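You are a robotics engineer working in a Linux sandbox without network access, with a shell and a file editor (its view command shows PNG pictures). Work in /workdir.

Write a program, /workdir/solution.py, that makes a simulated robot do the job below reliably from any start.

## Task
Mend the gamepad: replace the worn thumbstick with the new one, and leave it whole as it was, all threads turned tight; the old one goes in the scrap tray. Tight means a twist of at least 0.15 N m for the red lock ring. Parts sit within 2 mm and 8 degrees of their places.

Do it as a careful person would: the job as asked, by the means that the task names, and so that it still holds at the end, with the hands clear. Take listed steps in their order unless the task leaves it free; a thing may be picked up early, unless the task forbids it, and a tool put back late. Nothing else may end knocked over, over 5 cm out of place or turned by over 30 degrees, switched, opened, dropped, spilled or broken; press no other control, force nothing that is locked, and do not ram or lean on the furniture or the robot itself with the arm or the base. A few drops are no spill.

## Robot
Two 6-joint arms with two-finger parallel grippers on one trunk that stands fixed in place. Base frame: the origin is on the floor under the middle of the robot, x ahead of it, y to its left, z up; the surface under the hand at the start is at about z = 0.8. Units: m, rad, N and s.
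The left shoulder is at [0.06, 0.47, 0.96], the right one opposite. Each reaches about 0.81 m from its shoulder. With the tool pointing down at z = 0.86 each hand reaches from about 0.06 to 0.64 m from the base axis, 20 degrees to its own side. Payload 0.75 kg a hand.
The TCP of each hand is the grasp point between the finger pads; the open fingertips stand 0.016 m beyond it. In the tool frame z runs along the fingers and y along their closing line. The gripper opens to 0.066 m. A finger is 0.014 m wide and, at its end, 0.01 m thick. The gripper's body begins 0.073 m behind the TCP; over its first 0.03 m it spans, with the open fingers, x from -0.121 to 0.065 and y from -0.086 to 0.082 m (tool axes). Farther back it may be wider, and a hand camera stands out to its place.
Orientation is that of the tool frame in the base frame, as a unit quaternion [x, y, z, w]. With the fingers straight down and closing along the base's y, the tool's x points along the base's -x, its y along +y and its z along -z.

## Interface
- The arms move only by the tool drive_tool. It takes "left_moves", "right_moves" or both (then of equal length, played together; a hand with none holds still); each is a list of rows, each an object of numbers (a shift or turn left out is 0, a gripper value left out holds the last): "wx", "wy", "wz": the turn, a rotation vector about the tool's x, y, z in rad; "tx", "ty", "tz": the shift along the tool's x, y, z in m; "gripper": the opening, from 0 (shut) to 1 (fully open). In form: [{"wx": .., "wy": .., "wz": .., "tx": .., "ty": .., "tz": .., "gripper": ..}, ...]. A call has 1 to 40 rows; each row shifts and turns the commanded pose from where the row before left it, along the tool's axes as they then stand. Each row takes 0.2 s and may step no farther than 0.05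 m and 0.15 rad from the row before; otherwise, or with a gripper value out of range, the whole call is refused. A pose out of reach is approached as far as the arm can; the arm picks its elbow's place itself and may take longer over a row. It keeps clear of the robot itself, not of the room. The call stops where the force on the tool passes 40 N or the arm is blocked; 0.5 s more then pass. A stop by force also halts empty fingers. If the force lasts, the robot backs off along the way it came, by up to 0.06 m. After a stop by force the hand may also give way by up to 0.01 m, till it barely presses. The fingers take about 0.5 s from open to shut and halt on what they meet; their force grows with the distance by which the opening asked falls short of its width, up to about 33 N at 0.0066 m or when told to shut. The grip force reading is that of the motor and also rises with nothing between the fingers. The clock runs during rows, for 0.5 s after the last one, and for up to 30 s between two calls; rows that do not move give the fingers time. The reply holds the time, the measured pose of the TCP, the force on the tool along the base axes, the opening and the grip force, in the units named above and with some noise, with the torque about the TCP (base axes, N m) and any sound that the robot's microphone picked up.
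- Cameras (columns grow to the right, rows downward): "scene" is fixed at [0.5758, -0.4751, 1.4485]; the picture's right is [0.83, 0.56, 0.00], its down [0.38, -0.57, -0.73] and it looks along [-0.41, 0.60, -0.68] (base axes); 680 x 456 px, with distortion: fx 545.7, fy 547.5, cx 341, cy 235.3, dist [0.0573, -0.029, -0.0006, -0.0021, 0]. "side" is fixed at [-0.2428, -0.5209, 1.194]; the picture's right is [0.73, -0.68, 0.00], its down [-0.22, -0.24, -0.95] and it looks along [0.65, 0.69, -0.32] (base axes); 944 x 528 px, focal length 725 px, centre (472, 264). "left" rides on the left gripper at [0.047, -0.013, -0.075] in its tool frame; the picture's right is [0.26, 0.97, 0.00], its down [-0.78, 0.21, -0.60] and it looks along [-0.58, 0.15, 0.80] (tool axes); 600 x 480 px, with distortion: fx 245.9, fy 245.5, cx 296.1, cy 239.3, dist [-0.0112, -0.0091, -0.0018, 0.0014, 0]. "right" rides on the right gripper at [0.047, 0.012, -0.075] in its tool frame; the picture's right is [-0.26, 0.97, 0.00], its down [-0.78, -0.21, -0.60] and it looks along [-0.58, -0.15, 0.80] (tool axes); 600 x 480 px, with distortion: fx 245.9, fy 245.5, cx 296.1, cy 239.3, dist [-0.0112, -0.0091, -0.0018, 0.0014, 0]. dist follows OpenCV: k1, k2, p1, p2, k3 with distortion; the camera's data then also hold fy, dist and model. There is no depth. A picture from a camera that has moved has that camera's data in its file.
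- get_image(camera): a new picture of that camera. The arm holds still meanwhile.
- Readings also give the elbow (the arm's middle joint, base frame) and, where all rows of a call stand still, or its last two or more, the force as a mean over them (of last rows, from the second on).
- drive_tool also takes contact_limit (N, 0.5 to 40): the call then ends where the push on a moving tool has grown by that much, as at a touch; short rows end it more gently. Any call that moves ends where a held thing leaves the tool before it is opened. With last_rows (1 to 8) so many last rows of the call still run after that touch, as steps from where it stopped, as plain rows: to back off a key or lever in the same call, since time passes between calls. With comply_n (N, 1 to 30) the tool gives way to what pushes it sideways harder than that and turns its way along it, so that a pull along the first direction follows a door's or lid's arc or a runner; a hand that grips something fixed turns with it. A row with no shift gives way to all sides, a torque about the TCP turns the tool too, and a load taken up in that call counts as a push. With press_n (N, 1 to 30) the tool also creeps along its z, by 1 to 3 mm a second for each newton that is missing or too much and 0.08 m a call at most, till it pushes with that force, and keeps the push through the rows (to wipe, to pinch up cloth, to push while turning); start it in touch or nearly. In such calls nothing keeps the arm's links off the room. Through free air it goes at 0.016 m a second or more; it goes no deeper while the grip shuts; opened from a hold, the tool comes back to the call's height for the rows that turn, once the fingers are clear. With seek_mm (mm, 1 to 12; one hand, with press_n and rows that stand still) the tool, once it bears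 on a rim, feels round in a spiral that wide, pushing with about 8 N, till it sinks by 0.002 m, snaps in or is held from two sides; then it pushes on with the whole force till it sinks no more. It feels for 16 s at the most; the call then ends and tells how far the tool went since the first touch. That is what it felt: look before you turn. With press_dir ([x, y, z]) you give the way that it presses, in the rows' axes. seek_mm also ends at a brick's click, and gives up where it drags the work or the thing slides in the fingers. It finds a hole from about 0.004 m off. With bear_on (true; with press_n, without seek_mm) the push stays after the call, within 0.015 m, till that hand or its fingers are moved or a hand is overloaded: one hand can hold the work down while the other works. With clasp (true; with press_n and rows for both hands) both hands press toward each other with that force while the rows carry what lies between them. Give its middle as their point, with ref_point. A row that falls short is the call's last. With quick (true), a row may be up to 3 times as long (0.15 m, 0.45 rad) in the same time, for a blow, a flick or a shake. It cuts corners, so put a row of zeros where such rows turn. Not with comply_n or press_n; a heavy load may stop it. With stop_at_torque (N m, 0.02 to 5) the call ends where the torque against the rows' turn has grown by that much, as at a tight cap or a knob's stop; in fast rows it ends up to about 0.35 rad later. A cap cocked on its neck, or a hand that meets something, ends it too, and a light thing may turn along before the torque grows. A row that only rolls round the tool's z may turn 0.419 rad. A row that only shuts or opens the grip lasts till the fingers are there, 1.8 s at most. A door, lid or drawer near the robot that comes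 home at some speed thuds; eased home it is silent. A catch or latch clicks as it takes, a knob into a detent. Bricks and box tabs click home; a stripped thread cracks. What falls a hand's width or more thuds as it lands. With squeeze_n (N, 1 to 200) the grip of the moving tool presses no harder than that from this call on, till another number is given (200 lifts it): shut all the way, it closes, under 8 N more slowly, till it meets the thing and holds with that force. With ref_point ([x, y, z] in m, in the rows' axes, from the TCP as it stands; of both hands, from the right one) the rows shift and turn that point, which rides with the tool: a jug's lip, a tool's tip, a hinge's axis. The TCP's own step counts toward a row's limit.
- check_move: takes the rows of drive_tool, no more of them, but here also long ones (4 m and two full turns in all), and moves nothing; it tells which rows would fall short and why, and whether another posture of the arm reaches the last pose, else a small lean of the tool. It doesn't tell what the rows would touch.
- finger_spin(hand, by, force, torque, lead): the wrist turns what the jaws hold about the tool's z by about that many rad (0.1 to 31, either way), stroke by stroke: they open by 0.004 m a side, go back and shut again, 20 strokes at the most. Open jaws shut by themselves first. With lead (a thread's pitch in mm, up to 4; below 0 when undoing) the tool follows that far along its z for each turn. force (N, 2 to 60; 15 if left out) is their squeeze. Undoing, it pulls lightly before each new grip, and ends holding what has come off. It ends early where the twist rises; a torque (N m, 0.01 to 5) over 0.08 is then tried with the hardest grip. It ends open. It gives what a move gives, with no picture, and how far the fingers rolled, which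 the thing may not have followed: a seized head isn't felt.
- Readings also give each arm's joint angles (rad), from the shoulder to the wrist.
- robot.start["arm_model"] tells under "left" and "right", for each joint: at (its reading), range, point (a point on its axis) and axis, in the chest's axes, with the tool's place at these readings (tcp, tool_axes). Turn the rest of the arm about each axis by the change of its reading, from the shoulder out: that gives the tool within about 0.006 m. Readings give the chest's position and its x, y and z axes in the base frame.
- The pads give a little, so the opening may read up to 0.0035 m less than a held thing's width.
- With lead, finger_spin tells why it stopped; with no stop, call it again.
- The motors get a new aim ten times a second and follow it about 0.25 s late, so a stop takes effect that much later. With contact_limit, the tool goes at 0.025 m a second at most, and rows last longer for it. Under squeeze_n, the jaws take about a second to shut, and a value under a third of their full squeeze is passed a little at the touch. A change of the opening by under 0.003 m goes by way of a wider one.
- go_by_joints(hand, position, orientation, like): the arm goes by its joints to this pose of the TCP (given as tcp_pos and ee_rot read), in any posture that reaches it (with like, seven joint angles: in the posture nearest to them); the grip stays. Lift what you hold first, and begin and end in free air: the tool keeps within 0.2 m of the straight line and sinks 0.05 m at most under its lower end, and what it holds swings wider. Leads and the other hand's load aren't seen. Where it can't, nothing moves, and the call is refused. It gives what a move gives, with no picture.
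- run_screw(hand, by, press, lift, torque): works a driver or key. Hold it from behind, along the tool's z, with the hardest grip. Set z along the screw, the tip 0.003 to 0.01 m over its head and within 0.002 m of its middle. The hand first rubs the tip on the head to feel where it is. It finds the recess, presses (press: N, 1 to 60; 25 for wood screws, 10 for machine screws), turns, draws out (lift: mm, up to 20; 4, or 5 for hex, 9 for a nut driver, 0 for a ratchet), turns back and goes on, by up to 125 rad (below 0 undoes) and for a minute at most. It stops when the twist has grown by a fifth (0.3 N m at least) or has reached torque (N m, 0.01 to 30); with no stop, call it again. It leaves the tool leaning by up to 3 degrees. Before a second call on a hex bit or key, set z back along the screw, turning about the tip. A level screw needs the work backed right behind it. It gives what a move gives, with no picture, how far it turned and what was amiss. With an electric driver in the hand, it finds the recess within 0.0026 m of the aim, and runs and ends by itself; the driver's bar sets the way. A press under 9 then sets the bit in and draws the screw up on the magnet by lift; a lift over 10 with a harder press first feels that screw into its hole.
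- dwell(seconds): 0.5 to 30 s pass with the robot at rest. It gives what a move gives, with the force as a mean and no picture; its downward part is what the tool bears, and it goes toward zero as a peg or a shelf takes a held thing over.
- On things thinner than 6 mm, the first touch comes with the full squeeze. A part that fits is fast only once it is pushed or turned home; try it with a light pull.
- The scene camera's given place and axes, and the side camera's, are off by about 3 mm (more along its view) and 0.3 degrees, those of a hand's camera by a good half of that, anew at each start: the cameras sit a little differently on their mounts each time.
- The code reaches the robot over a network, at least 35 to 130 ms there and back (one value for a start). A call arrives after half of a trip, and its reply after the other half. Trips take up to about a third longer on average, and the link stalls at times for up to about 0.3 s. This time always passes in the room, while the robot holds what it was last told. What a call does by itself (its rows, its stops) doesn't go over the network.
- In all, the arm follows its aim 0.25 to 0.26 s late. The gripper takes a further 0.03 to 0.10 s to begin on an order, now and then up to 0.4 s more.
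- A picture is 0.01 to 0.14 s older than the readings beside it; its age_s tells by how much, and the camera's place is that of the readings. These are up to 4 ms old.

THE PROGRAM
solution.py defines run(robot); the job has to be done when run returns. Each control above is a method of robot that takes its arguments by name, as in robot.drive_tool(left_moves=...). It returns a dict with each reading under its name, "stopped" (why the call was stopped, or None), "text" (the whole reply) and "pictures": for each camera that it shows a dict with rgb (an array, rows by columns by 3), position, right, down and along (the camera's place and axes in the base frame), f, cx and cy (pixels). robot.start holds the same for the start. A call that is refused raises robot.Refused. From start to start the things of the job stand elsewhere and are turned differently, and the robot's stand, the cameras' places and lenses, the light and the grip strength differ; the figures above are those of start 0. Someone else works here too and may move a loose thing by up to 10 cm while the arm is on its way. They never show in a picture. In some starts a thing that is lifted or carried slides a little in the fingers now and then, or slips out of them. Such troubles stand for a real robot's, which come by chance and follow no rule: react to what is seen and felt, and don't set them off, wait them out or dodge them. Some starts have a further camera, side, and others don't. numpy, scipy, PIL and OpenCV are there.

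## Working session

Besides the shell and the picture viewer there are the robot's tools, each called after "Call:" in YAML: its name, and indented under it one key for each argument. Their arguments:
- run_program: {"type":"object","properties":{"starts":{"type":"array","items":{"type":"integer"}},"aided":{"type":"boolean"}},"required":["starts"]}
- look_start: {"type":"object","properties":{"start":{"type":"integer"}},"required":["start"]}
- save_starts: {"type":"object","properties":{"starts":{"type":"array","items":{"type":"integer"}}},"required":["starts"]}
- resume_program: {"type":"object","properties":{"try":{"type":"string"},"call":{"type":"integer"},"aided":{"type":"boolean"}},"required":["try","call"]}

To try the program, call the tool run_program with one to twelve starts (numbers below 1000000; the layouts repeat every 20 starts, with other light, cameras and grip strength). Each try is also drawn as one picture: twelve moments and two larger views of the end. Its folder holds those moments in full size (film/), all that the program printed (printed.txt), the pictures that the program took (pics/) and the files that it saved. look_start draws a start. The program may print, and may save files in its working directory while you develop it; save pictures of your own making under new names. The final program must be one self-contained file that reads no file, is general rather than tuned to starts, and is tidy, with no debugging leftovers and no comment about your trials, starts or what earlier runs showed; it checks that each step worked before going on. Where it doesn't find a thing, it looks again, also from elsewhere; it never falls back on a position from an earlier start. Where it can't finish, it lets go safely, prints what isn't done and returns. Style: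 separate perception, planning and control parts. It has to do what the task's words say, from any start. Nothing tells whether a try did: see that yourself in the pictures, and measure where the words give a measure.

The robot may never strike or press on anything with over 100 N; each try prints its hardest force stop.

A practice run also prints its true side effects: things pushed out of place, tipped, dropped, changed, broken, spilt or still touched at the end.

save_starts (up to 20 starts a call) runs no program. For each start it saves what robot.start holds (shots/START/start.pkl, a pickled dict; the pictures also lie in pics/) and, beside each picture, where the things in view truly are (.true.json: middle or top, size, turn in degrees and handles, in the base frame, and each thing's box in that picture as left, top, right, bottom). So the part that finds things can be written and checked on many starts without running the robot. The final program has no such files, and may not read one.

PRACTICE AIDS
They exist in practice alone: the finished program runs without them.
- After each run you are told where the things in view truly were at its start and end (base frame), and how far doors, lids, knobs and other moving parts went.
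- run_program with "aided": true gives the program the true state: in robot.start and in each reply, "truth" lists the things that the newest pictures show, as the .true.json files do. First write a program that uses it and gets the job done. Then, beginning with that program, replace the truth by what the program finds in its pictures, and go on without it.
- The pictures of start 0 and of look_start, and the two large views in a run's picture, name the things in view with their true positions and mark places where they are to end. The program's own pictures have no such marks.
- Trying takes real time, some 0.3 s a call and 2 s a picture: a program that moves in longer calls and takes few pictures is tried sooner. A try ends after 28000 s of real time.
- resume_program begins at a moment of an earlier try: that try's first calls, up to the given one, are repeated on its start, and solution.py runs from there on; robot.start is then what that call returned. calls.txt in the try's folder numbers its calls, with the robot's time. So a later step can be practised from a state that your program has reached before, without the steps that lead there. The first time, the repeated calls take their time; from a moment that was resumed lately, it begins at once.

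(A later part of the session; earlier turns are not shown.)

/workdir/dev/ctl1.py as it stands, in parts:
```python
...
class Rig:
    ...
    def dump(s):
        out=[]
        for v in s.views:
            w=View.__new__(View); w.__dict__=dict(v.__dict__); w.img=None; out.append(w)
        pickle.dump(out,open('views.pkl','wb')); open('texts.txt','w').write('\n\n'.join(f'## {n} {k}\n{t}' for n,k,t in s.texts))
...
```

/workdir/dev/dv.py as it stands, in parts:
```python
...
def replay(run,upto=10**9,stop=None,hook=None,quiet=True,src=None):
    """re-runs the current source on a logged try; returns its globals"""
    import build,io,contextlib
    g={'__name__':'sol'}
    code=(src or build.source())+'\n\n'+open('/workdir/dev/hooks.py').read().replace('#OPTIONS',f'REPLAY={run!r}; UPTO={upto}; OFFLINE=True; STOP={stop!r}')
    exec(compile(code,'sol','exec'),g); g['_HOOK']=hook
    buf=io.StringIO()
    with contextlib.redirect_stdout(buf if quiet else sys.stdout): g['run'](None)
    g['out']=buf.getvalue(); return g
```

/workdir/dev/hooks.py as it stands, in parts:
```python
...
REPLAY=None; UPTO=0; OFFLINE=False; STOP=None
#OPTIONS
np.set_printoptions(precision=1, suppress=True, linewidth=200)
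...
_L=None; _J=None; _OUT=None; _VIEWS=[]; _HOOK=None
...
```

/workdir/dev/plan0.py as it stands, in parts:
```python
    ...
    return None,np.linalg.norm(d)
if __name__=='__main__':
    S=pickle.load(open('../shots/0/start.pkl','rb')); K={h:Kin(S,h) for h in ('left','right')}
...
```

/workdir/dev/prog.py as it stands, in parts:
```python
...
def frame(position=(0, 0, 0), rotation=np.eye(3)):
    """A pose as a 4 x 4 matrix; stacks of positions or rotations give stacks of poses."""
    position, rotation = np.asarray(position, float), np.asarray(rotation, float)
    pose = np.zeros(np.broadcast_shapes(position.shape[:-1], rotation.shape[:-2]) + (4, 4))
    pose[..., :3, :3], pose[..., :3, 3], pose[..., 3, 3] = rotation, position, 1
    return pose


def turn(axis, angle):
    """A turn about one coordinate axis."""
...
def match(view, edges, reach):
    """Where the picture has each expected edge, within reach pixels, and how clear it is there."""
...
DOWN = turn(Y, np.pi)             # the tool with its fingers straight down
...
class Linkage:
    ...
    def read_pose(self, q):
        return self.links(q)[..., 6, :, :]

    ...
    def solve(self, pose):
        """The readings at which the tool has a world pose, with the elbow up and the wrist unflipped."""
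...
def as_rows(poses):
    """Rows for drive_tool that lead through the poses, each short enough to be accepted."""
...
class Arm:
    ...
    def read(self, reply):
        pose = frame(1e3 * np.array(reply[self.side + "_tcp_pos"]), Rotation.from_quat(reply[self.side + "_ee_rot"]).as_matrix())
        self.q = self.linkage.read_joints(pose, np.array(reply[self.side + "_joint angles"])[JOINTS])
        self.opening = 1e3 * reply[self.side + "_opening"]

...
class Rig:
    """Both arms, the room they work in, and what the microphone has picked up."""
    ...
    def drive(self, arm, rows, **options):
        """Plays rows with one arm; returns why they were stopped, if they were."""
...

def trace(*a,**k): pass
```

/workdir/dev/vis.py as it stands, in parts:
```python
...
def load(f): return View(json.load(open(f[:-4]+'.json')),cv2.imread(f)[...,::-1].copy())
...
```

View /workdir/start0/pics/000_scene.png

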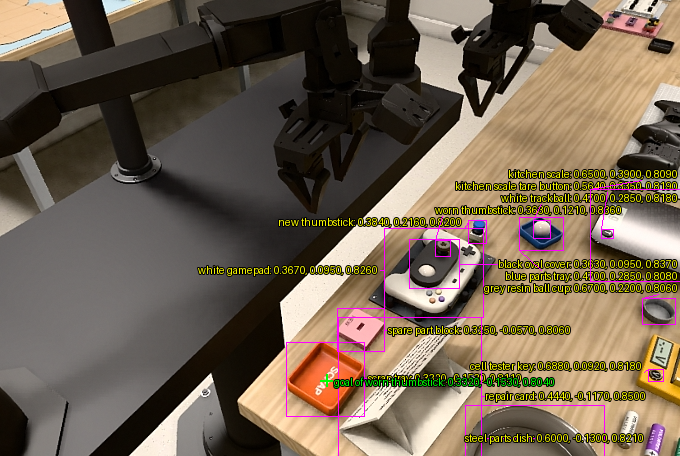

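```bash
cd /workdir; ls runs/026_start17 runs/026_start14; sed -n 1,400p runs/026_start17/trace.txt | cut -c1-170 | awk 'NR>25' | head -230
```

```text
runs/026_start14:
calls.txt
film
film.png
log.pkl
pics
printed.txt
solution.py
trace.txt

runs/026_start17:
calls.txt
film
film.png
log.pkl
pics
printed.txt
solution.py
trace.txt
18 left pad 0.90 [-0.2  0.6  0.3  1.1 -8.3  0.1] miss 0.65
18 find repair card 0.49 0.44 [352.  473.4   0.1] h73.7 s0.0
18 find repair card 0.68 0.75 [  88.9 -208.3   -0.3] h-3.0 s0.2
18 find scrap tray 0.68 0.71 [ -29.7 -248.4   -0.1] h0.1 s0.1
18 find block 0.51 0.74 [ -38.  -151.9    0. ] h0.1 s0.0
18 find block 0.23 0.38 [ -47.4 -268.8    0. ] h87.5 s0.0
18 find block 0.44 0.05 [-17.9  -7.5  -0. ] h-38.7 s0.0
18 find new thumbstick 0.74 0.89 [101.5 -57.1  -1.3] h47.2 s0.9
18 ===== remove_cover
18 plan cover left 1.28 [ 0.   3.5 49.9] h-90.0 s180.0 [126.   81.5  18.8] h-90.0 s180.0
19    l [-25.3 -11.  184.5] h89 l12 err [-1.5 -0.2 -1.2] push0 F [-1.2  1.7 -0.2] op65.8 
20    l [ 1.6  3.6 84.6] h90 l0 err [ 1.6  0.1 -0.3]  F [-4.7  7.2  0.9] op65.8 
21  pic left
21   fit gamepad 0.85 448 [-0.3  0.5  0.5] h0.1 s0.4 [-0.3  0.5  0.5  0.3 -0.4  0.1]
21   fit cover 0.68 353 [-0.6  0.4 31.8] h-0.0 s0.8 [-0.6  0.4  0.7  0.6  0.5 -0. ]
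22    l [ 1.3  3.5 74.2] h90 l1 err [ 1.7 -0.2 -1.4]  F [-6.4 11.3 -0.8] op65.8 
23    l [ 0.5  3.8 73.4] h90 l1 err [ 0.9  0.1 -2.2]  F [  8.1 -14.   -0.9] op65.8 
24    l [-1.5  4.4 74.1] h90 l1 err [-1.1  0.7 -1.4]  F [  7.4 -14.3  -0.5] op65.8 
25    l [ 0.5  3.  76. ] h90 l0 err [ 0.9 -0.6  0.4]  F [ 0.5 -0.5 -3.7] op65.8 
26  pic left
26   fit gamepad 0.92 404 [-0.5  0.3  0.5] h0.0 s0.5 [-0.1 -0.3 -0.1 -0.  -0.1 -0. ]
26   fit cover 0.67 361 [-0.8  0.1 31.8] h-0.0 s0.4 [-0.2 -0.3  0.  -0.2 -0.3 -0. ]
27    l [ 0.9  2.7 77.4] h90 l0 err [ 1.3 -1.   1.8] push0 F [ 1.  -1.7 -4.6] op65.8 
28    l [ 0.2  4.5 65.5] h90 l0 err [0.9 1.  2.9]  F [ 1.1 -0.8  3.8] op65.8 
29    l [ 0.4  3.4 63.9] h90 l0 err [ 1.1 -0.1  1.2]  F [-6.1 11.4  0.4] op65.8 
30    l [-1.   2.3 63.6] h90 l0 err [-0.2 -1.2  1. ]  F [ 1.5 -1.9  1.6] op65.8 
31    l [-1.6  3.5 62.2] h90 l1 err [-0.9 -0.  -0.4]  F [ 3.4 -8.7  0.1] op65.8 
32    l [-1.9  4.1 49.7] h90 l1 err [-1.2  0.6 -1. ]  F [-1.1  3.7  2.5] op65.8 
33    l [-0.4  1.  52.6] h90 l0 err [ 0.3 -2.5  2. ]  F [-5.6 10.5 -0.5] op65.8 
34    l [-1.2  2.7 50.6] h90 l0 err [-0.5 -0.8 -0. ]  F [  5.7 -12.1  -1.5] op65.8 
35    l [-0.9  3.1 50.4] h90 l0 err [-0.2 -0.4 -0.2] push0 F [  6.7 -13.7   0.2] op51.4 
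36 HEARD pop
36    l [-1.2  4.3 55.8] h90 l1 err [-0.8  2.  -5.4] push2 F [ 0.8 -0.9 -6. ] op51.4 
37  pic left
37   fit cover 0.70 348 [-1.8  2.2 37.7] h0.3 s0.5 [ 0.   1.7  0.8 -0.2 -0.5  0. ]
37   fit gamepad 0.85 375 [-1.2  1.8  0.5] h0.5 s0.5 [-0.7  1.6 -0.   0.   0.1  0.5]
37 TRUTH cover [-1.  2. 42.] 0.00 1
38    l [-1.   4.5 56.8] h90 l1 err [0.3 1.3 1.2]  F [ 0.3 -0.8  1.6] op51.4 
39    l [-1.1  3.3 54.8] h90 l1 err [ 0.3  0.  -0.8]  F [-1.5  3.3  2.1] op51.4 
40    l [-2.8  4.4 71.8] h90 l2 err [-1.5  1.2 -3.8]  F [ 0.4 -1.8 -4.6] op51.4 
41    l [-2.9  4.3 76.5] h90 l1 err [-0.1 -0.2 -1.3]  F [ 0.2 -2.  -4.4] op51.4 
42  pic left
42   fit cover 0.78 381 [-3.3  2.4 58.3] h0.1 s1.0 [-0.  -0.  -0.  -0.1  0.1 -0. ]
43    l [127.4  88.4  71.2] h90 l1 err [ 1.3 -3.3  5.2]  F [-2.7  2.2  2.7] op51.4 
44  pic left
44   fit cover 0.96 438 [126.8  85.9  52.5] h-0.2 s1.0 [-0.   0.  -0.1  0.1  0.1 -0. ]
45    l [123.6  92.8  24. ] h90 l1 err [-2.4  1.  -2.1]  F [ 1.9 -1.5  2.9] op51.4 
46    l [124.9  91.8  24.9] h90 l1 err [-1.2 -0.  -1.2]  F [-7.4  7.1  1.3] op51.4 
47  pic left
47   fit cover 0.67 438 [124.4  89.4   6.8] h0.1 s0.1 [ 0.  -0.   0.1 -0.1 -0.3  0.1]
47 TRUTH cover [125.  90.  10.] 0.00 0
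48    l [126.4  91.3  20.7] h90 l0 err [ 1.1 -1.4  6.1] push-2 F [-0.5  0.3  6.9] op51.4 
49    l [126.7  90.6  19.8] h90 l0 err [ 1.4 -2.1  5.2] push0 F [ 3.2 -3.5 -0.1] op64.0 
50    l [126.8  91.7  42.4] h90 l0 err [ 0.1  1.1 -2.5]  F [ 0.5 -1.7 -6. ] op64.0 
50 TRUTH cover [127.  89.   6.] 0.00 0
51  pic left
51   fit cover 0.70 400 [126.2  88.3   2.1] h-0.0 s0.2 [-0.2 -1.2 -0.6  0.2  0.5 -0.1]
52    l [127.2  91.   59. ] h90 l0 err [ 0.4  0.2 -1.8]  F [ 1.4 -1.  -5. ] op64.0 
52 ===== remove_ring
53    l [-77.6 408.3 254.8] h0 l2 err [-2.3  1.1  1.7]  F [ 3.9 -2.1  3.6] op64.0 
54    r [ -78.  -392.1  255.9] h-0 l1 err [-2.8 -0.2  2.7] push0 F [-0.8  0.  -1.2] op56.0 
55    r [-1.5 30.4 75.5] h-62 l1 err [ 0.2  2.9 -5.3]  F [ -5.1 -10.6  -0.9] op56.0 
56  pic right
56   fit gamepad 0.93 506 [-0.2  0.1 -3.8] h0.6 s0.4 [ 1.  -1.8 -4.2 -0.5  0.8  0. ]
56   fit lock ring 0.89 127 [-0.3 25.9 26.8] h-1.9 s1.4 [ 1.4 -1.8 -5.2  0.5  1.5 -2.4]
57    r [-0.6 23.2 52.1] h-63 l1 err [-0.4 -3.1 -8.3]  F [ 7.4 14.6 -2.3] op56.0 
58    r [ 0.6 26.3 60.3] h-62 l0 err [ 0.7  0.1 -0. ]  F [ 5.6 11.7 -1.4] op56.0 
59  pic right
59   fit gamepad 0.91 579 [-0.5 -0.1 -3.7] h0.5 s0.5 [-0.3 -0.2  0.  -0.1  0.  -0. ]
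59   fit lock ring 0.88 140 [-0.5 25.8 26.7] h-5.7 s0.9 [-0.2 -0.2 -0.  -0.8 -0.2 -3.8]
59 offset 0.36 -0.82 0.01
60    r [-0.1 25.1 59. ] h-62 l0 err [ 0.3 -1.1  0.7]  F [1.1 2.7 2.8] op56.0 
61    r [ 0.5 26.7 61. ] h-63 l0 err [0.9 0.5 2.7]  F [-3.3 -6.4  0.2] op56.0 
62    r [-0.1 25.7 58.4] h-63 l0 err [ 0.3 -0.5  0. ]  F [-1.6 -1.6  1.3] op56.0 
63    r [-0.6 26.5 48.9] h-62 l0 err [-0.2  0.3  2.6]  F [0.7 1.4 3.9] op56.0 
64    r [-1.  25.5 45.6] h-62 l0 err [-0.7 -0.7 -0.8]  F [2.6 4.1 4.6] op56.0 
65    r [-0.7 26.2 47. ] h-63 l0 err [-0.4 -0.   0.7]  F [ -5.9 -10.8  -0.3] op55.9 
66    r [-0.5 26.6 47.3] h-63 l0 err [-0.2  0.4  1. ] push0 F [-3.6 -4.9  2.4] op44.4 
67    r [-0.5 24.5 48.6] h-171 l0 err [ 1.5 -3.1 -3.3] push3 F [-1.2 -2.9 -6.3] op44.4 
68    r [-0.6 27.2 51.8] h-171 l0 err [ 1.3 -0.4 -0.1] push0 F [ 3.2  5.8 -1.9] op57.3 
69    r [-0.7 26.7 61.3] h-171 l0 err [-0.1 -0.5 -4.6]  F [ 0.8  2.4 -4.8] op57.3 
69 TRUTH lock ring [-1. 27. 36.] 252.00 0
70    r [-0.7 26.8 61.8] h-171 l0 err [-0.1 -0.3 -4.1] push0 F [ 0.4  2.6 -4.2] op57.3 
71    r [ 1.  28.8 64. ] h-62 l0 err [-0.   1.1  2.3]  F [ 7.6 13.4 -1.3] op57.3 
72    r [-0.7 25.3 57.6] h-63 l0 err [-0.3 -0.9 -2.8]  F [ 8.3 15.1 -1.3] op57.3 
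73    r [-0.3 24.9 59.1] h-63 l0 err [ 0.1 -1.3 -1.3]  F [-0.1 -2.5 -3.9] op57.3 
74    r [-0.2 26.  61.1] h-63 l0 err [ 0.1 -0.2  0.7]  F [-0.9 -1.1 -3.5] op57.3 
75  pic right
75   fit gamepad 0.90 583 [ 0.1 -0.3 -3.8] h1.3 s0.5 [ 0.6 -0.2 -0.1  0.  -0.   0.7]
75   fit lock ring 0.84 144 [-0.2 25.6 27.9] h-9.7 s1.0 [ 0.2 -0.1  1.1  0.3  0.1 -4. ]
75 offset 0.27 0.34 0.01
76    r [-1.2 25.9 59.5] h-63 l0 err [-1.1  0.   0.8]  F [ -5.9 -10.3  -0.5] op57.3 
77    r [ 0.7 27.9 60.4] h-62 l0 err [0.8 2.  1.7]  F [ -6.5 -11.9  -1.3] op57.3 
78    r [ 1.1 26.5 58. ] h-63 l0 err [ 1.2  0.6 -0.7]  F [ 7.5 13.2 -1.3] op57.3 
79    r [ 0.1 25.1 58.3] h-63 l0 err [ 0.2 -0.8 -0.4]  F [ 8.6 13.8  0.1] op57.3 
80    r [ 0.7 26.1 49.2] h-62 l0 err [0.8 0.2 2.5]  F [0.5 0.3 3. ] op57.3 
81    r [ 0.2 26.1 48.3] h-62 l0 err [0.3 0.2 1.7]  F [0.2 0.1 3.5] op57.3 
82    r [-0.6 26.2 46.4] h-62 l0 err [-0.6  0.3 -0.3]  F [0.9 0.9 3.4] op57.3 
83    r [-0.7 26.2 46.1] h-62 l0 err [-0.6  0.2 -0.5] push0 F [-0.4  1.2  5.2] op43.5 
84    r [-0.6 24.7 51.5] h-171 l0 err [ 1.4 -2.6  0.8] push3 F [-2.  -5.9 -3.6] op43.4 
85    r [-3.1 27.5 52.3] h-170 l1 err [-1.1  0.3  1.6] push0 F [ 2.9  3.5 -2.2] op55.6 
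86    r [-4.4 25.1 62.5] h-170 l0 err [-1.4 -2.4 -3.8]  F [ 2.   3.2 -4.7] op55.6 
86 TRUTH lock ring [-1. 26. 37.] 143.00 0
87    r [-4.4 25.2 63. ] h-170 l1 err [-1.4 -2.3 -3.3] push0 F [ 1.   2.5 -5.7] op55.6 
88    r [-2.8 28.  67.7] h-62 l1 err [-0.1  1.8  4.7]  F [ 2.1  4.9 -1.4] op55.6 
89    r [ 0.6 25.1 57.6] h-62 l0 err [ 0.7 -0.9 -3.1]  F [ -6.5 -11.4   0. ] op55.6 
90    r [ 1.3 25.9 59. ] h-62 l0 err [ 1.4 -0.  -1.7]  F [ 5.2 11.4 -1.4] op55.6 
91    r [ 0.4 26.6 59.4] h-63 l0 err [ 0.5  0.7 -1.3]  F [ 2.1  3.2 -3.2] op55.6 
92  pic right
92   fit gamepad 0.89 563 [-0.4 -1.  -3.7] h1.5 s0.5 [-0.6 -0.7  0.1 -0.1  0.   0.2]
92   fit lock ring 0.82 143 [-0.9 24.9 28.8] h-7.2 s1.0 [-0.5 -0.8  1.  -0.3 -0.1  2.5]
92 offset 0.37 1.28 0.01
93    r [-2.3 26.2 60. ] h-62 l0 err [-1.6  0.9  0.4]  F [ 7.6 15.5 -0.9] op55.6 
94    r [-0.9 25.6 59.9] h-63 l0 err [-0.2  0.3  0.2]  F [ 7.6 15.6 -0.8] op55.6 
95    r [-1.5 23.1 47.8] h-62 l0 err [-0.7 -2.2  0.1]  F [-4.8 -9.1  1.2] op55.6 
96    r [-1.7 24.2 48.4] h-62 l0 err [-1.  -1.1  0.8]  F [ -5.9 -10.5   0.1] op55.6 
97    r [-0.6 26.5 48.3] h-62 l0 err [0.1 1.2 0.6]  F [ -6.3 -12.    0.3] op55.6 
98    r [-0.2 26.8 48.6] h-62 l0 err [0.5 1.4 1. ] push0 F [1.3 0.9 3.2] op44.0 
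99    r [ 0.9 27.  54.3] h-171 l1 err [ 2.6 -0.8  1.1] push3 F [ 8.5 14.5 -0.8] op44.0 
100    r [ 0.8 27.  54.5] h-170 l1 err [ 2.4 -0.8  1.3] push0 F [ 4.1  7.6 -3.3] op57.1 
101    r [ 0.5 26.1 66.2] h-170 l1 err [-0.3 -0.9 -2.3]  F [ 0.9  3.1 -4.4] op57.1 
101 TRUTH lock ring [ 0. 29. 39.] 35.00 0
102    r [ 0.6 26.  66.7] h-170 l1 err [-0.2 -1.  -1.8] push0 F [ 0.2  2.9 -4.1] op57.1 
103    r [ 3.6 28.8 73.3] h-63 l1 err [1.2 1.9 6.6]  F [ 1.8  4.9 -1.3] op57.1 
104    r [-0.5 26.2 59.9] h-63 l0 err [ 0.3  0.9 -1.7]  F [0.7 0.9 3.6] op57.1 
105  pic right
105   fit gamepad 0.91 553 [ 0.2  0.  -3.8] h0.6 s0.5 [ 0.6  1.  -0.1  0.  -0.  -1. ]
105   fit lock ring 0.81 151 [ 0.3 27.8 30.7] h-3.0 s0.8 [ 0.8  3.   1.9  0.3 -0.2  4.2]
105 offset 1.53 3.30 0.01
106    r [-1.  25.2 58.2] h-63 l0 err [-1.4 -1.1 -3.3]  F [ -7.4 -12.5  -1.1] op57.1 
107    r [-0.4 26.1 61.2] h-63 l0 err [-0.7 -0.2 -0.3]  F [ -5.8 -11.5  -0.6] op57.1 
108    r [ 1.8 26.5 50.7] h-62 l0 err [1.5 0.3 1.2]  F [ 0.1 -0.8  2.4] op57.1 
109    r [ 0.7 26.3 48.3] h-62 l0 err [ 0.4 -0.  -1.3]  F [ 0.1 -1.3  1. ] op57.1 
110    r [ 1.2 26.1 48.5] h-62 l0 err [ 0.8 -0.2 -1.1]  F [ 4.4  7.7 -3.5] op57.1 
111    r [ 1.2 26.1 48.7] h-62 l0 err [ 0.8 -0.2 -0.8] push0 F [ 3.   5.5 -0.8] op43.7 
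112    r [ 0.3 26.6 56.5] h-170 l1 err [ 0.6 -0.5  3.1] push3 F [ 4.1  6.3 -2.5] op43.7 
113    r [ 0.7 27.7 56.6] h-170 l1 err [0.9 0.6 3.3] push0 F [ 8.  15.7 -2. ] op56.7 
114    r [-0.  26.4 70.7] h-170 l1 err [-0.7 -1.3  0.1]  F [ 1.5  2.8 -4.9] op56.7 
114 TRUTH lock ring [ 0. 27. 38.] -72.00 0
115    r [ 0.1 26.4 72.4] h-170 l1 err [0.1 0.1 1.7]  F [ 4.8  8.5 -3.3] op56.7 
115 plan lock ring right 1.79 [-1.  30.8 49.6] h-63.0 s179.2 [177.  -76.2  18.8] h-150.0 s180.0
116    r [ 0.8 26.7 78.6] h-170 l1 err [0.8 0.3 7.9] push0 F [-1.6 -2.8 -2.8] op65.6 
117    r [ 0.8 30.4 87.1] h117 l0 err [ 1.8 -0.4  2.6]  F [ -6.8 -12.3  -1.8] op65.6 
118  pic right
118   fit gamepad 0.93 498 [-0.   0.1 -4.3] h0.4 s0.1 [-0.2  0.  -0.4  0.2 -0.4 -0.2]
118   fit lock ring 0.94 133 [-0.2 26.3 29.1] h-0.3 s1.8 [-0.5 -1.5 -1.7 -1.9 -1.5  2.6]
119    r [-3.7 29.5 70.4] h120 l2 err [-1.6 -0.3 -2.3]  F [-0.5 -0.8  1.7] op65.6 
120    r [-2.8 30.2 70.5] h120 l2 err [-0.7  0.4 -2.2]  F [ 7.1 13.9 -0.5] op65.6 
121    r [-1.9 29.8 74. ] h120 l1 err [ 0.3 -0.   1.2]  F [ 4.6  9.3 -3.8] op65.6 
122  pic right
122   fit gamepad 0.94 524 [ 0.1 -0.1 -4.3] h0.3 s0.2 [ 0.2 -0.1 -0.1 -0.1  0.1 -0. ]
122   fit lock ring 0.92 143 [ 0.  26.1 29.1] h0.3 s1.6 [ 0.2 -0.1 -0.   0.1  0.3  0.6]
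123    r [-1.8 28.8 75.9] h120 l1 err [ 0.4 -1.1  3.2] push0 F [-0.7 -1.4 -3.8] op57.5 
124    r [-1.3 29.7 63.8] h120 l1 err [0.6 0.  4. ]  F [0.5 1.9 3.2] op57.5 
125    r [-1.7 29.4 61.2] h120 l2 err [ 0.2 -0.2  1.4]  F [-3.4 -5.   2.3] op57.5 
126    r [-1.9 29.5 46.5] h120 l2 err [-0.1 -0.2 -1.2]  F [-3.5 -6.1  1. ] op57.5 
127    r [-3.8 29.5 45.9] h121 l2 err [-2.  -0.1 -1.9] push0 F [-2.8 -4.5  4.3] op43.3 
128    r [-2.9 31.4 56.6] h121 l2 err [ 0.6  0.8 -0.4] push2 F [-2.  -4.4 -5.1] op43.3 
129  pic right
129   fit lock ring 0.90 127 [-0.1 28.4 40. ] h0.4 s1.2 [ 0.2  0.1  2.5  0.8 -0.4 -0.3]
129   fit gamepad 0.90 532 [0.  2.3 6.3] h0.7 s0.4 [-0.1  2.3 10.6  0.2  0.3  0.4]
129 TRUTH lock ring [ 0. 29. 49.] -73.00 0
130    r [-3.3 29.2 47.7] h121 l2 err [ 0.5 -0.3  1.8] push0 F [ 6.9 14.1 -2.4] op43.3 
131    r [-4.5 29.9 46.2] h121 l2 err [-0.7  0.4  0.3] push0 F [ 4.5  9.3 -2. ] op56.5 
131 TROUBLE the lock ring did not come free
132    l [-80.1 410.  253.3] h0 l2 err [-4.8  2.9  0.2] push0 F [-0.7  0.6 -1.3] op64.0 
133    l [-81.6 411.2 254.5] h0 l2 err [-1.6  1.1  1.2]  F [ 4.  -2.1  2.6] op64.0 
134    r [-4.7 30.1 49. ] h121 l2 err [-0.9  0.6  3.1] push0 F [-3.8 -3.7 -3.2] op66.1 
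135    r [-4.5 30.7 57.8] h121 l2 err [ 0.2  0.6 -3.2]  F [ 1.5  0.7 -4.8] op66.1 
136    r [-4.3 31.8 61.5] h121 l2 err [0.3 1.7 0.5] push0 F [-0.1 -0.5 -3.7] op56.0 
137    r [-2.3 33.6 67.4] h-61 l2 err [-0.3  2.1  6. ]  F [5.4 8.3 0. ] op56.0 
138    r [ 0.3 26.6 60.7] h-62 l1 err [ 0.2 -1.6 -3.6]  F [ 8.4 15.  -1.4] op56.0 
139    r [-0.1 28.  62.3] h-63 l0 err [-0.2 -0.3 -2. ]  F [ 3.2  6.7 -3.1] op56.0 
140  pic right
140   fit gamepad 0.89 540 [ 0.7  0.1 -3.8] h0.6 s0.5 [ 0.7 -2.2 -3.8 -0.3  0.1 -0.1]
140   fit lock ring 0.79 141 [ 0.7 25.9 29.6] h-2.8 s0.9 [ 2.   0.3 -1.9  1.3  1.2 -3.1]
140 offset 0.41 2.13 0.01
141    r [ 0.1 27.1 62. ] h-62 l0 err [-0.7  0.8  1.7]  F [ 4.8  9.4 -2.1] op56.0 
142    r [ 0.5 26.9 62. ] h-62 l0 err [-0.4  0.5  1.6]  F [-2.6 -3.7  0.1] op56.0 
143    r [ 1.2 26.7 60.8] h-62 l0 err [0.4 0.3 0.4]  F [0.4 0.9 2.5] op56.0 
144    r [ 0.2 25.  47.1] h-63 l1 err [-0.6 -1.3 -1.3]  F [-0.9 -1.6  2.7] op56.0 
145    r [ 1.2 26.4 49.1] h-63 l0 err [0.4 0.  0.8]  F [-1.  -1.6 -4.1] op56.0 
146    r [ 0. 27. 50.] h-63 l0 err [-0.8  0.7  1.6] push0 F [-0.7 -1.8 -0.6] op43.5 
147    r [-0.1 25.5 51.5] h-171 l0 err [ 1.2 -2.5 -3. ] push3 F [ 0.   0.3 -4.9] op43.5 
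148    r [-1.6 27.  52.9] h-171 l0 err [-0.3 -1.  -1.7] push0 F [ 1.6  1.7 -3.9] op56.4 
149    r [-1.6 26.7 63.5] h-171 l0 err [ 0.  -0.3 -3.4]  F [ 1.6  2.5 -5.3] op56.4 
149 TRUTH lock ring [ 0. 28. 38.] 179.00 0
150    r [-1.7 26.7 64.2] h-171 l0 err [-0.1  0.   0.7]  F [ 2.1  5.9 -4.2] op56.4 
150 plan lock ring right 1.79 [-0.6 29.  48.4] h-62.8 s179.1 [177.  -76.2  18.8] h-150.0 s180.0
151    r [-1.8 29.1 71.3] h-170 l1 err [-0.3  2.4  7.8] push0 F [ 3.   4.6 -1. ] op65.4 
152    r [-1.8 29.5 83.5] h117 l1 err [-1.2  0.5  0.1]  F [-2.8 -6.5  0.2] op65.4 
153  pic right
153   fit gamepad 0.95 510 [-0.4  0.2 -4.4] h0.5 s0.1 [-1.1  0.1 -0.6  0.2 -0.4 -0.2]
153   fit lock ring 0.94 133 [-0.8 26.7 29. ] h-1.8 s1.6 [-1.5  0.7 -0.6 -1.4 -1.3  1. ]
154    r [-1.8 30.2 73. ] h118 l1 err [ 0.8 -0.1  0.3]  F [ -5.7 -12.   -0.3] op65.4 
155  pic right
155   fit gamepad 0.95 518 [-0.4  0.2 -4.5] h0.5 s0.2 [-0.  -0.  -0.1 -0.   0.   0. ]
155   fit lock ring 0.91 142 [-0.9 26.7 28.9] h-4.9 s1.4 [-0.  -0.  -0.1  0.2 -0.1 -3.1]
156    r [-1.3 31.1 73. ] h118 l2 err [1.3 0.8 0.3] push0 F [-1.6 -4.6  0.6] op57.5 
157    r [-2.  30.  60.6] h115 l1 err [ 0.5 -0.2  0.9]  F [1.  0.5 2.2] op57.5 
158    r [-2.3 29.7 47.6] h115 l1 err [ 0.1 -0.5 -0. ]  F [0.6 1.5 3.1] op57.5 
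159    r [-3.2 30.  47. ] h115 l1 err [-0.8 -0.3 -0.6] push0 F [-0.8 -2.   4.5] op44.2 
160    r [-3.5 31.9 56.5] h115 l1 err [-0.5  0.8 -1.6] push2 F [ 5.2 10.5 -2.9] op44.2 
161  pic right
161   fit lock ring 0.84 133 [-1.3 28.3 38.9] h-6.9 s0.4 [ 0.3 -0.2  1.4  1.6  0.2 -1.7]
161   fit gamepad 0.93 460 [-1.1  0.  -4.4] h0.5 s0.1 [-0.7 -0.1  0.1  0.1  0.   0. ]
161 TRUTH lock ring [-1. 30. 48.] 177.00 1
162    r [-3.3 31.1 56.4] h115 l1 err [-0.3  1.3  0. ]  F [ 4.9  8.3 -2.9] op44.2 
163    r [-2.5 28.7 54.9] h114 l2 err [ 0.5 -1.2 -1.4]  F [ 4.8  9.9 -3.3] op44.2 
164    r [-4.6 30.2 76.9] h115 l1 err [-1.6  0.3  0.6]  F [ 5.7  9.9 -2.6] op44.2 
165    r [-4.4 30.3 77.6] h115 l1 err [0.2 0.1 0.7]  F [ 6.8 11.7 -1.8] op44.2 
166  pic right
166   fit lock ring 0.74 186 [-1.8 26.7 60.4] h-7.0 s0.7 [ 0.1 -0.1  0.5 -0.9 -0.8 -0.3]
166 TROUBLE the right arm has no clear way to the place
167    l [-83.3 412.6 253.6] h1 l2 err [-3.3  2.6  0.3] push0 F [0.5 0.  0. ] op64.0 
168    l [-84.2 413.2 254.7] h0 l2 err [-0.9  0.6  1.1]  F [ 5.2 -2.8  1.3] op64.0 
169    r [-4.2 30.3 78.6] h115 l1 err [-0.   0.   0.3]  F [ 0.7  0.6 -4.2] op44.2 
170  pic right
170   fit lock ring 0.72 187 [-1.6 27.1 62. ] h-7.2 s0.8 [ 0.  -0.   0.1  0.1 -0.2 -0.2]
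170 TROUBLE the right arm has no clear way to the place
Traceback (most recent call last):
  File "solution.py", line 1601, in run
    try: _run(_L)
         ~~~~^^^^
  File "solution.py", line 1528, in run
    job.run()
    ~~~~~~~^^
  File "solution.py", line 1519, in run
    self.attempt(step, 3)
    ~~~~~~~~~~~~^^^^^^^^^
```

```bash
cd /workdir; cat > dev/build.py <<'E'
import glob,re,sys,os
def source():
    return '\n\n'.join(open(f).read().strip()+'\n' for f in sorted(glob.glob('/workdir/src/[a-g]_*.py')))
def final():
    return ''.join(l for l in source().splitlines(True) if not re.match(r'\s*trace\(',l))
if __name__=='__main__':
    mode=sys.argv[1] if len(sys.argv)>1 else 'dev'
    open('/workdir/dev/prog.py','w').write(source()+'\n\ndef trace(*a,**k): pass\n')
    if mode=='final': open('/workdir/solution.py','w').write(final())
    if mode=='dev': open('/workdir/solution.py','w').write(source()+'\n\n'+open('/workdir/dev/hooks.py').read().replace('#OPTIONS',' ; '.join(sys.argv[2:])))
    if mode=='exp': open('/workdir/solution.py','w').write(source()+'\n\n'+open(sys.argv[2]).read()+'\n\n'+open('/workdir/dev/hooks.py').read().replace('#OPTIONS',' ; '.join(sys.argv[3:])))
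E
cat > dev/exp1.py <<'E'
def run(robot):
    import pickle
    rig=Rig(robot); arm=rig.left; L=arm.linkage; out=[]
    rng=np.random.default_rng(0)
    def go(cmds,tag):
        rows=as_rows(L.read_pose(np.array([arm.command]+list(cmds))))
        rig.drive(arm,rows); arm.command=cmds[-1]
        out.append((tag,_L.last['t'],np.array(cmds),arm.q.copy()))
    def wait(tag,s=0.5):
        arm.read(robot.dwell(seconds=s)); out.append((tag,_L.last['t'],arm.command[None],arm.q.copy()))
    P=frame((363,120,905))@turn(Z,np.pi/2)@DOWN
    q0=L.solve(P)
    go([arm.q+(q0-arm.q)*k/15 for k in range(1,16)],'in')
    W=np.array([4,14,8,4,5,4])*1e-3
    for s in (1,-1,1,-1):
        go([q0+s*0.04],'out'); go([q0+s*0.04*k/3 for k in (2,1,0)],'step')
        for d in (0.5,0.5,0.5,1,2,4): wait('w',d)
    for name,n,hold,amp in (('A',8,1,1.6),('B',8,2,1.3),('C',14,1,1.6),('D',8,1,3.0)):
        for k in range(4):
            sg=rng.choice([-1,1],6) if k>1 else np.ones(6)*(1-2*k)
            go([q0+sg*0.04],'out')
            go([q0+sg*0.04*j/3 for j in (2,1,0)]+[q0-sg*W*amp*(1-j/n)*(-1)**j for j in range(n+1) for _ in range(hold)],name)
            wait('w',2)
    pickle.dump(out,open('exp.pkl','wb'))
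E
python dev/build.py exp dev/exp1.py
```

```text
(no output)
```

Call:
run_program:
  starts: [0,1]
  aided: true

```text
start 0: the program ran to its end; ended at 182 s after 81 calls; force stops 0; side effects: none; picture: runs/027_start0/film.png
truly, at the start (base frame, m): new thumbstick middle [0.384, 0.216, 0.82], turned 3.0 degrees; red lock ring middle [0.363, 0.121, 0.835], turned -90.0 degrees; black oval cover middle [0.363, 0.095, 0.837], turned -90.0 degrees; worn thumbstick middle [0.363, 0.121, 0.836], turned -90.0 degrees; pad scrap top [0.332, -0.153, 0.804], turned -90.0 degrees; spare part block middle [0.325, -0.057, 0.806], turned -90.0 degrees; scrap tray middle [0.332, -0.153, 0.811], turned -90.0 degrees; white gamepad middle [0.367, 0.095, 0.826], turned -90.0 degrees; repair card middle [0.444, -0.117, 0.85], turned -97.0 degrees; white trackball middle [0.47, 0.285, 0.818], turned -114.0 degrees; blue parts tray middle [0.47, 0.285, 0.808], turned -114.0 degrees; kitchen scale tare button middle [0.564, 0.335, 0.819], slid to -0.0 (shut 0.0, open 0.002); grey resin ball cup middle [0.67, 0.22, 0.806], turned -90.0 degrees; steel parts dish middle [0.6, -0.13, 0.821], turned -90.0 degrees; kitchen scale middle [0.65, 0.39, 0.809], turned -90.0 degrees; cell tester key middle [0.688, 0.092, 0.818], slid to -0.0 (shut 0.0, open 0.002)
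truly, at the end (base frame, m): new thumbstick middle [0.301, 0.268, 0.81], turned 56.0 degrees; red lock ring middle [0.363, 0.121, 0.835], turned -90.0 degrees; black oval cover middle [0.363, 0.095, 0.837], turned -90.0 degrees; worn thumbstick middle [0.363, 0.121, 0.836], turned -90.0 degrees; pad scrap top [0.332, -0.153, 0.804], turned -90.0 degrees; white gamepad middle [0.367, 0.095, 0.826], turned -90.0 degrees; spare part block middle [0.325, -0.057, 0.806], turned -90.0 degrees; white trackball middle [0.47, 0.285, 0.818], turned -114.0 degrees; blue parts tray middle [0.47, 0.285, 0.808], turned -114.0 degrees; repair card middle [0.444, -0.117, 0.85], turned -97.0 degrees; scrap tray middle [0.332, -0.153, 0.811], turned -90.0 degrees; kitchen scale tare button middle [0.564, 0.335, 0.819], slid to -0.0 (shut 0.0, open 0.002); cell tester key middle [0.688, 0.092, 0.818], slid to -0.0 (shut 0.0, open 0.002); grey resin ball cup middle [0.67, 0.22, 0.806], turned -90.0 degrees; white battery cell middle [0.679, 0.0, 0.807], turned -90.0 degrees; steel parts dish middle [0.6, -0.13, 0.821], turned -90.0 degrees
truly, parts that move: kitchen scale tare button slides from 0 (shut) to 2 (open) mm: -0 at the start, -0 to -0 on the way, -0 at the end; cell tester key slides from 0 (shut) to 2 (open) mm: -0 at the start, -0 to -0 on the way, -0 at the end
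calls 81 pics 0 real 180 cpu 3 sim 181.7

start 1: the program ran to its end; ended at 180 s after 81 calls; force stops 0; side effects: none; picture: runs/027_start1/film.png
truly, at the start (base frame, m): new thumbstick middle [0.22, -0.003, 0.82], turned -125.0 degrees; red lock ring middle [0.313, 0.121, 0.835], turned -90.0 degrees; black oval cover middle [0.313, 0.095, 0.837], turned -90.0 degrees; worn thumbstick middle [0.313, 0.121, 0.836], turned -90.0 degrees; pad scrap top [0.282, -0.153, 0.804], turned -90.0 degrees; spare part block middle [0.275, -0.057, 0.806], turned -90.0 degrees; repair card middle [0.404, -0.109, 0.85], turned -84.0 degrees; scrap tray middle [0.282, -0.153, 0.811], turned -90.0 degrees; white gamepad middle [0.317, 0.095, 0.826], turned -90.0 degrees; white trackball middle [0.333, 0.306, 0.818], turned -95.0 degrees; blue parts tray middle [0.333, 0.306, 0.808], turned -95.0 degrees; kitchen scale tare button middle [0.514, 0.335, 0.819], slid to -0.0 (shut 0.0, open 0.002); steel parts dish middle [0.55, -0.13, 0.821], turned -90.0 degrees; grey resin ball cup middle [0.62, 0.22, 0.806], turned -90.0 degrees; cell tester key middle [0.638, 0.092, 0.818], slid to -0.0 (shut 0.0, open 0.002); white battery cell middle [0.629, 0.0, 0.807], turned -90.0 degrees
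truly, at the end (base frame, m): new thumbstick middle [0.22, -0.003, 0.82], turned -125.0 degrees; red lock ring middle [0.313, 0.121, 0.835], turned -90.0 degrees; black oval cover middle [0.313, 0.095, 0.837], turned -90.0 degrees; worn thumbstick middle [0.313, 0.121, 0.836], turned -90.0 degrees; pad scrap top [0.282, -0.153, 0.804], turned -90.0 degrees; white gamepad middle [0.317, 0.095, 0.826], turned -90.0 degrees; white trackball middle [0.333, 0.306, 0.818], turned -95.0 degrees; blue parts tray middle [0.333, 0.306, 0.808], turned -95.0 degrees; spare part block middle [0.275, -0.057, 0.806], turned -90.0 degrees; repair card middle [0.404, -0.109, 0.85], turned -84.0 degrees; kitchen scale tare button middle [0.514, 0.335, 0.819], slid to -0.0 (shut 0.0, open 0.002); scrap tray middle [0.282, -0.153, 0.811], turned -90.0 degrees; cell tester key middle [0.638, 0.092, 0.818], slid to -0.0 (shut 0.0, open 0.002); grey resin ball cup middle [0.62, 0.22, 0.806], turned -90.0 degrees; white battery cell middle [0.629, 0.0, 0.807], turned -90.0 degrees; cell tester middle [0.66, 0.12, 0.814], turned -90.0 degrees
truly, parts that move: kitchen scale tare button slides from 0 (shut) to 2 (open) mm: -0 at the start, -0 to -0 on the way, -0 at the end; cell tester key slides from 0 (shut) to 2 (open) mm: -0 at the start, -0 to -0 on the way, -0 at the end; sprung contact slides from 0 (shut) to 5 (open) mm: -0 at the start, -0 to -0 on the way, -0 at the end
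calls 81 pics 0 real 182 cpu 3 sim 179.8
```

```bash
cd /workdir; cat > dev/w1.py <<'E'
from dv import *
np.set_printoptions(precision=1, suppress=True, linewidth=190)
for r in sys.argv[1:]:
    out=pickle.load(open(f'/workdir/runs/{r}/exp.pkl','rb'))
    for tag,t,c,q in out:
        if tag!='out': print(tag,round(t,1),(q-c[-1])*1e3)
E
cd dev; python w1.py 027_start0 027_start1
```

```text
in 6.4 [-6.4 -4.6 -7.4  0.  11.9 -7.8]
step 8.5 [ 2.2 21.1  6.1  0.7  6.8  4.8]
w 9.6 [ 2.3 20.8  2.7  0.4  8.4  5. ]
w 10.7 [ 2.4 20.   2.5  0.3  7.5  5.1]
w 11.9 [ 1.6 20.6  0.8  0.2  8.4  4.4]
w 13.5 [ 1.5 18.9  1.7 -0.1  5.6  4.4]
w 16.1 [ 1.6 18.1  0.2 -0.2  5.8  4.6]
w 20.8 [ 1.5 16.5 -1.2 -0.4  6.6  4.5]
step 22.8 [ -4.1  -1.7 -13.7  -5.2   1.7   0.4]
w 23.9 [ -4.   -1.3 -13.   -4.9   2.5   0.4]
w 25.1 [ -4.2  -1.8 -11.4  -4.9   1.6   0.2]
w 26.2 [ -4.   -2.  -10.1  -4.9   0.6   0.3]
w 27.9 [ -4.    0.9 -13.1  -4.6   4.2   0.3]
w 30.5 [ -3.8   0.5 -10.7  -4.6   2.4   0.4]
w 35.1 [ -3.4   1.2 -10.5  -4.5   3.5  -0.5]
step 37.1 [ 1.9 22.4  5.  -1.9  2.7  5.5]
w 38.3 [ 1.7 21.6  4.4 -2.1  2.2  5.4]
w 39.4 [ 2.  21.8  2.4 -2.1  3.8  5.6]
w 40.5 [ 2.1 20.1  4.1 -2.4  0.3  5.8]
w 42.2 [ 2.  19.4  2.4 -2.4  2.4  5.8]
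w 44.8 [ 1.6 18.7  2.  -2.5  1.5  5.3]
w 49.4 [ 1.2 16.5  0.7 -2.9  1.2  5. ]
step 51.5 [ -1.6  -1.7 -13.1  -5.3   1.2  -2.6]
w 52.6 [ -2.   -0.2 -13.9  -4.7   6.2  -0.5]
w 53.8 [ -1.9   1.  -14.9  -4.5   8.   -0.5]
w 54.9 [ -1.9   2.1 -13.6  -4.4   7.8  -0.5]
w 56.5 [ -1.6   2.2 -13.5  -4.4   7.5  -0.2]
w 59.2 [ -1.4   2.4 -13.2  -4.5   7.2  -2.7]
w 64.0 [ -1.6   3.9 -13.8  -4.3   8.2  -2.9]
A 67.8 [ 1.2  9.5 -3.4 -3.   8.1  4.9]
w 70.4 [ 1.   9.6 -5.4 -3.2  8.1  3.5]
A 74.3 [-0.4  7.2 -3.2 -3.4  6.4  0.7]
w 76.9 [-0.4  6.5 -2.1 -3.5  4.1  0.8]
A 80.8 [ 0.3  8.  -4.6 -3.6  2.8  1.4]
w 83.4 [ 0.1  7.5 -3.4 -3.6  2.2  1.3]
A 87.2 [ 1.3  6.   2.7 -1.1  3.7 -1.2]
w 89.9 [ 1.1  6.1  1.1 -1.1  5.  -1.3]
B 95.6 [ 1.   7.  -5.8 -4.   3.3  3.7]
w 98.3 [ 1.3  7.3 -6.  -4.   1.   5.4]
B 103.9 [ 3.5  7.4 -5.  -5.4  6.   8. ]
w 106.6 [ 2.6  7.  -4.7 -3.7  4.   6.6]
B 112.4 [ 2.1  9.5 -9.2 -5.7  6.1  2.5]
w 115.1 [ 2.1  9.1 -8.1 -5.7  5.3  2.5]
B 120.7 [ 0.1  8.2 -5.3 -1.6  1.3  0.6]
w 123.4 [ 0.1  8.  -5.4 -1.6  1.4  0.6]
C 128.5 [ 2.8  8.4  3.9 -1.6 -6.3  3.2]
w 131.1 [ 2.8  8.2  3.7 -1.6 -5.8  3.2]
C 136.2 [ 2.6  3.2 -4.9 -2.1  1.9  1.9]
w 138.8 [ 2.6  3.6 -5.9 -2.1  2.6  1.9]
C 143.9 [ 2.   8.  -3.9 -3.9  0.4  0.6]
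w 146.6 [ 2.1  8.2 -5.3 -4.   1.6  0.6]
C 151.6 [-0.   8.7 -2.1 -3.6 -0.3  2.6]
w 154.3 [-0.5  7.2 -0.9 -1.8 -2.   2.9]
D 158.5 [ 3.3  7.3  0.2 -3.4  2.7  7.3]
w 161.2 [ 3.2  6.4  0.2 -3.3  4.   7.1]
D 165.5 [ 3.5 11.8 -8.  -3.3  6.3  4.6]
w 168.1 [ 3.7 10.4 -6.1 -3.5  4.1  4.8]
D 172.4 [ 1.7  5.3  1.  -1.6 -0.2  2.2]
w 175.0 [ 2.2  4.8  1.  -1.5  0.2  2.6]
D 179.1 [-0.6 10.3 -2.7  0.1 -5.5 -3.5]
w 181.7 [ 0.5 10.1  0.1 -1.6 -6.1 -1.9]
in 6.4 [ 3.6 -9.7 -6.   1.7  7.5 -2.7]
step 8.4 [ 4.3 17.6 11.5  0.8  4.7  3.9]
w 9.5 [ 4.3 15.9 11.1  0.5  3.1  4.1]
w 10.6 [ 4.3 16.1  9.1  0.5  4.8  4. ]
w 11.7 [ 4.3 15.1  8.8  0.2  4.1  4.2]
w 13.3 [ 4.1 15.4  6.5  0.2  5.8  3.9]
w 15.9 [ 4.2 13.1  7.8 -0.1  3.1  4.1]
w 20.5 [ 3.5 12.9  4.2 -0.3  4.7  3.5]
step 22.6 [ -4.3  -1.4 -14.5   1.   -0.3  -1.9]
w 23.7 [ -3.4  -0.9 -14.3  -0.8   1.   -0.5]
w 24.8 [ -3.7  -1.  -13.5   1.2   0.2  -1.4]
w 25.9 [ -3.5  -1.2 -12.2   1.2  -0.8  -1.2]
w 27.5 [ -3.8  -0.2 -12.    1.3   0.1  -1.6]
w 30.1 [ -3.7   1.4 -12.8   1.6   2.9  -3. ]
w 34.7 [ -3.1   2.  -10.9   1.8   2.6  -2.4]
step 36.7 [ 1.7 25.3  2.5  0.9  9.9  4.1]
w 37.8 [ 2.  23.6  0.8 -1.5  7.7  5.2]
w 38.9 [ 2.  22.8  0.6 -1.6  6.8  5.3]
w 40.0 [ 1.2 22.6 -1.4  0.3  8.7  3.9]
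w 41.6 [ 2.1 22.  -2.3 -1.8  8.4  5.4]
w 44.2 [ 2.3 21.  -3.1 -1.9  8.2  5.6]
w 48.8 [ 1.1 19.3 -4.7 -0.4  7.4  4. ]
step 50.8 [ -3.5  -1.6 -11.7  -0.8  -0.9  -0.6]
w 51.9 [-3.9 -2.3 -9.2  1.2 -2.4 -1.6]
w 53.0 [ -3.5  -1.  -10.    1.3  -1.2  -1.3]
w 54.1 [-3.5 -1.4 -8.3  1.4 -2.3 -1.3]
w 55.7 [ -3.    0.7 -10.7   1.6   1.5  -0.8]
w 58.3 [-2.1  1.2 -9.7 -0.2  2.   0.6]
w 62.9 [-2.9  1.7 -7.7  1.9  1.6 -0.8]
A 66.8 [ 1.7 10.2 -4.2  3.3  7.6  3.2]
w 69.3 [ 1.7  9.5 -4.2  3.2  6.4  3.3]
A 73.2 [ 0.7  8.9 -2.9 -1.5  0.1  2.5]
w 75.8 [ 0.6  8.2 -1.7 -1.5 -0.4  2.4]
A 79.6 [ 0.9  9.6 -1.1  3.2  5.3 -0.2]
w 82.2 [ 0.7  8.7 -1.9  3.1  5.  -0.3]
A 86.0 [-1.6  7.5  2.1  1.6 10.2 -2.2]
w 88.7 [-1.7  6.8  0.3  1.5 10.6 -2.3]
B 94.3 [ 3.   7.1 -7.3  0.8  7.9  5.4]
w 97.0 [ 2.7  7.4 -7.9  0.8  8.   5.1]
B 102.6 [ 1.1 11.7 -3.5 -0.7  9.7  4.2]
w 105.2 [ 1.4 10.7 -3.7 -0.8  8.9  4.5]
B 110.9 [  1.5  12.7 -12.7   2.7   7.8   3.4]
w 113.5 [  1.3  12.3 -12.    2.7   7.6   3.2]
B 119.1 [ 3.6  6.5  2.5 -1.1  1.2  3.8]
w 121.7 [ 3.5  7.9 -1.5 -1.1  3.6  3.7]
C 126.8 [ 1.8 15.1 -7.4 -1.1  2.4  4.9]
w 129.4 [ 1.8 14.6 -7.7 -1.1  3.1  4.9]
C 134.6 [  1.1  10.4 -14.5   0.6  11.8   6.5]
w 137.2 [  1.2  10.5 -15.    0.6  12.2   6.6]
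C 142.3 [ 0.1  6.8 -1.2  0.9  4.1  6.9]
w 144.9 [ 0.1  6.6 -2.   0.6  3.3  7. ]
C 149.9 [  0.2  10.6 -10.2   2.8   7.3   0.7]
w 152.6 [  0.1  10.2 -10.    2.7   7.4  -0.8]
D 156.8 [ 3.9  7.5 -4.6 -1.3  5.   7. ]
w 159.4 [ 3.7  7.3 -4.2 -1.3  4.9  6.9]
D 163.6 [  1.7  14.6 -11.3  -1.4   4.7   5. ]
w 166.2 [  1.7  14.4 -11.6  -1.4   5.2   5. ]
D 170.5 [-0.2 11.3 -4.   0.9  2.5  2.2]
w 173.1 [-0.4 11.  -4.9  1.1  5.8  2. ]
D 177.2 [ 0.2 17.7 -9.5  1.5  9.6  1.1]
w 179.8 [-0.  15.4 -7.3  1.2  6.   1. ]
```

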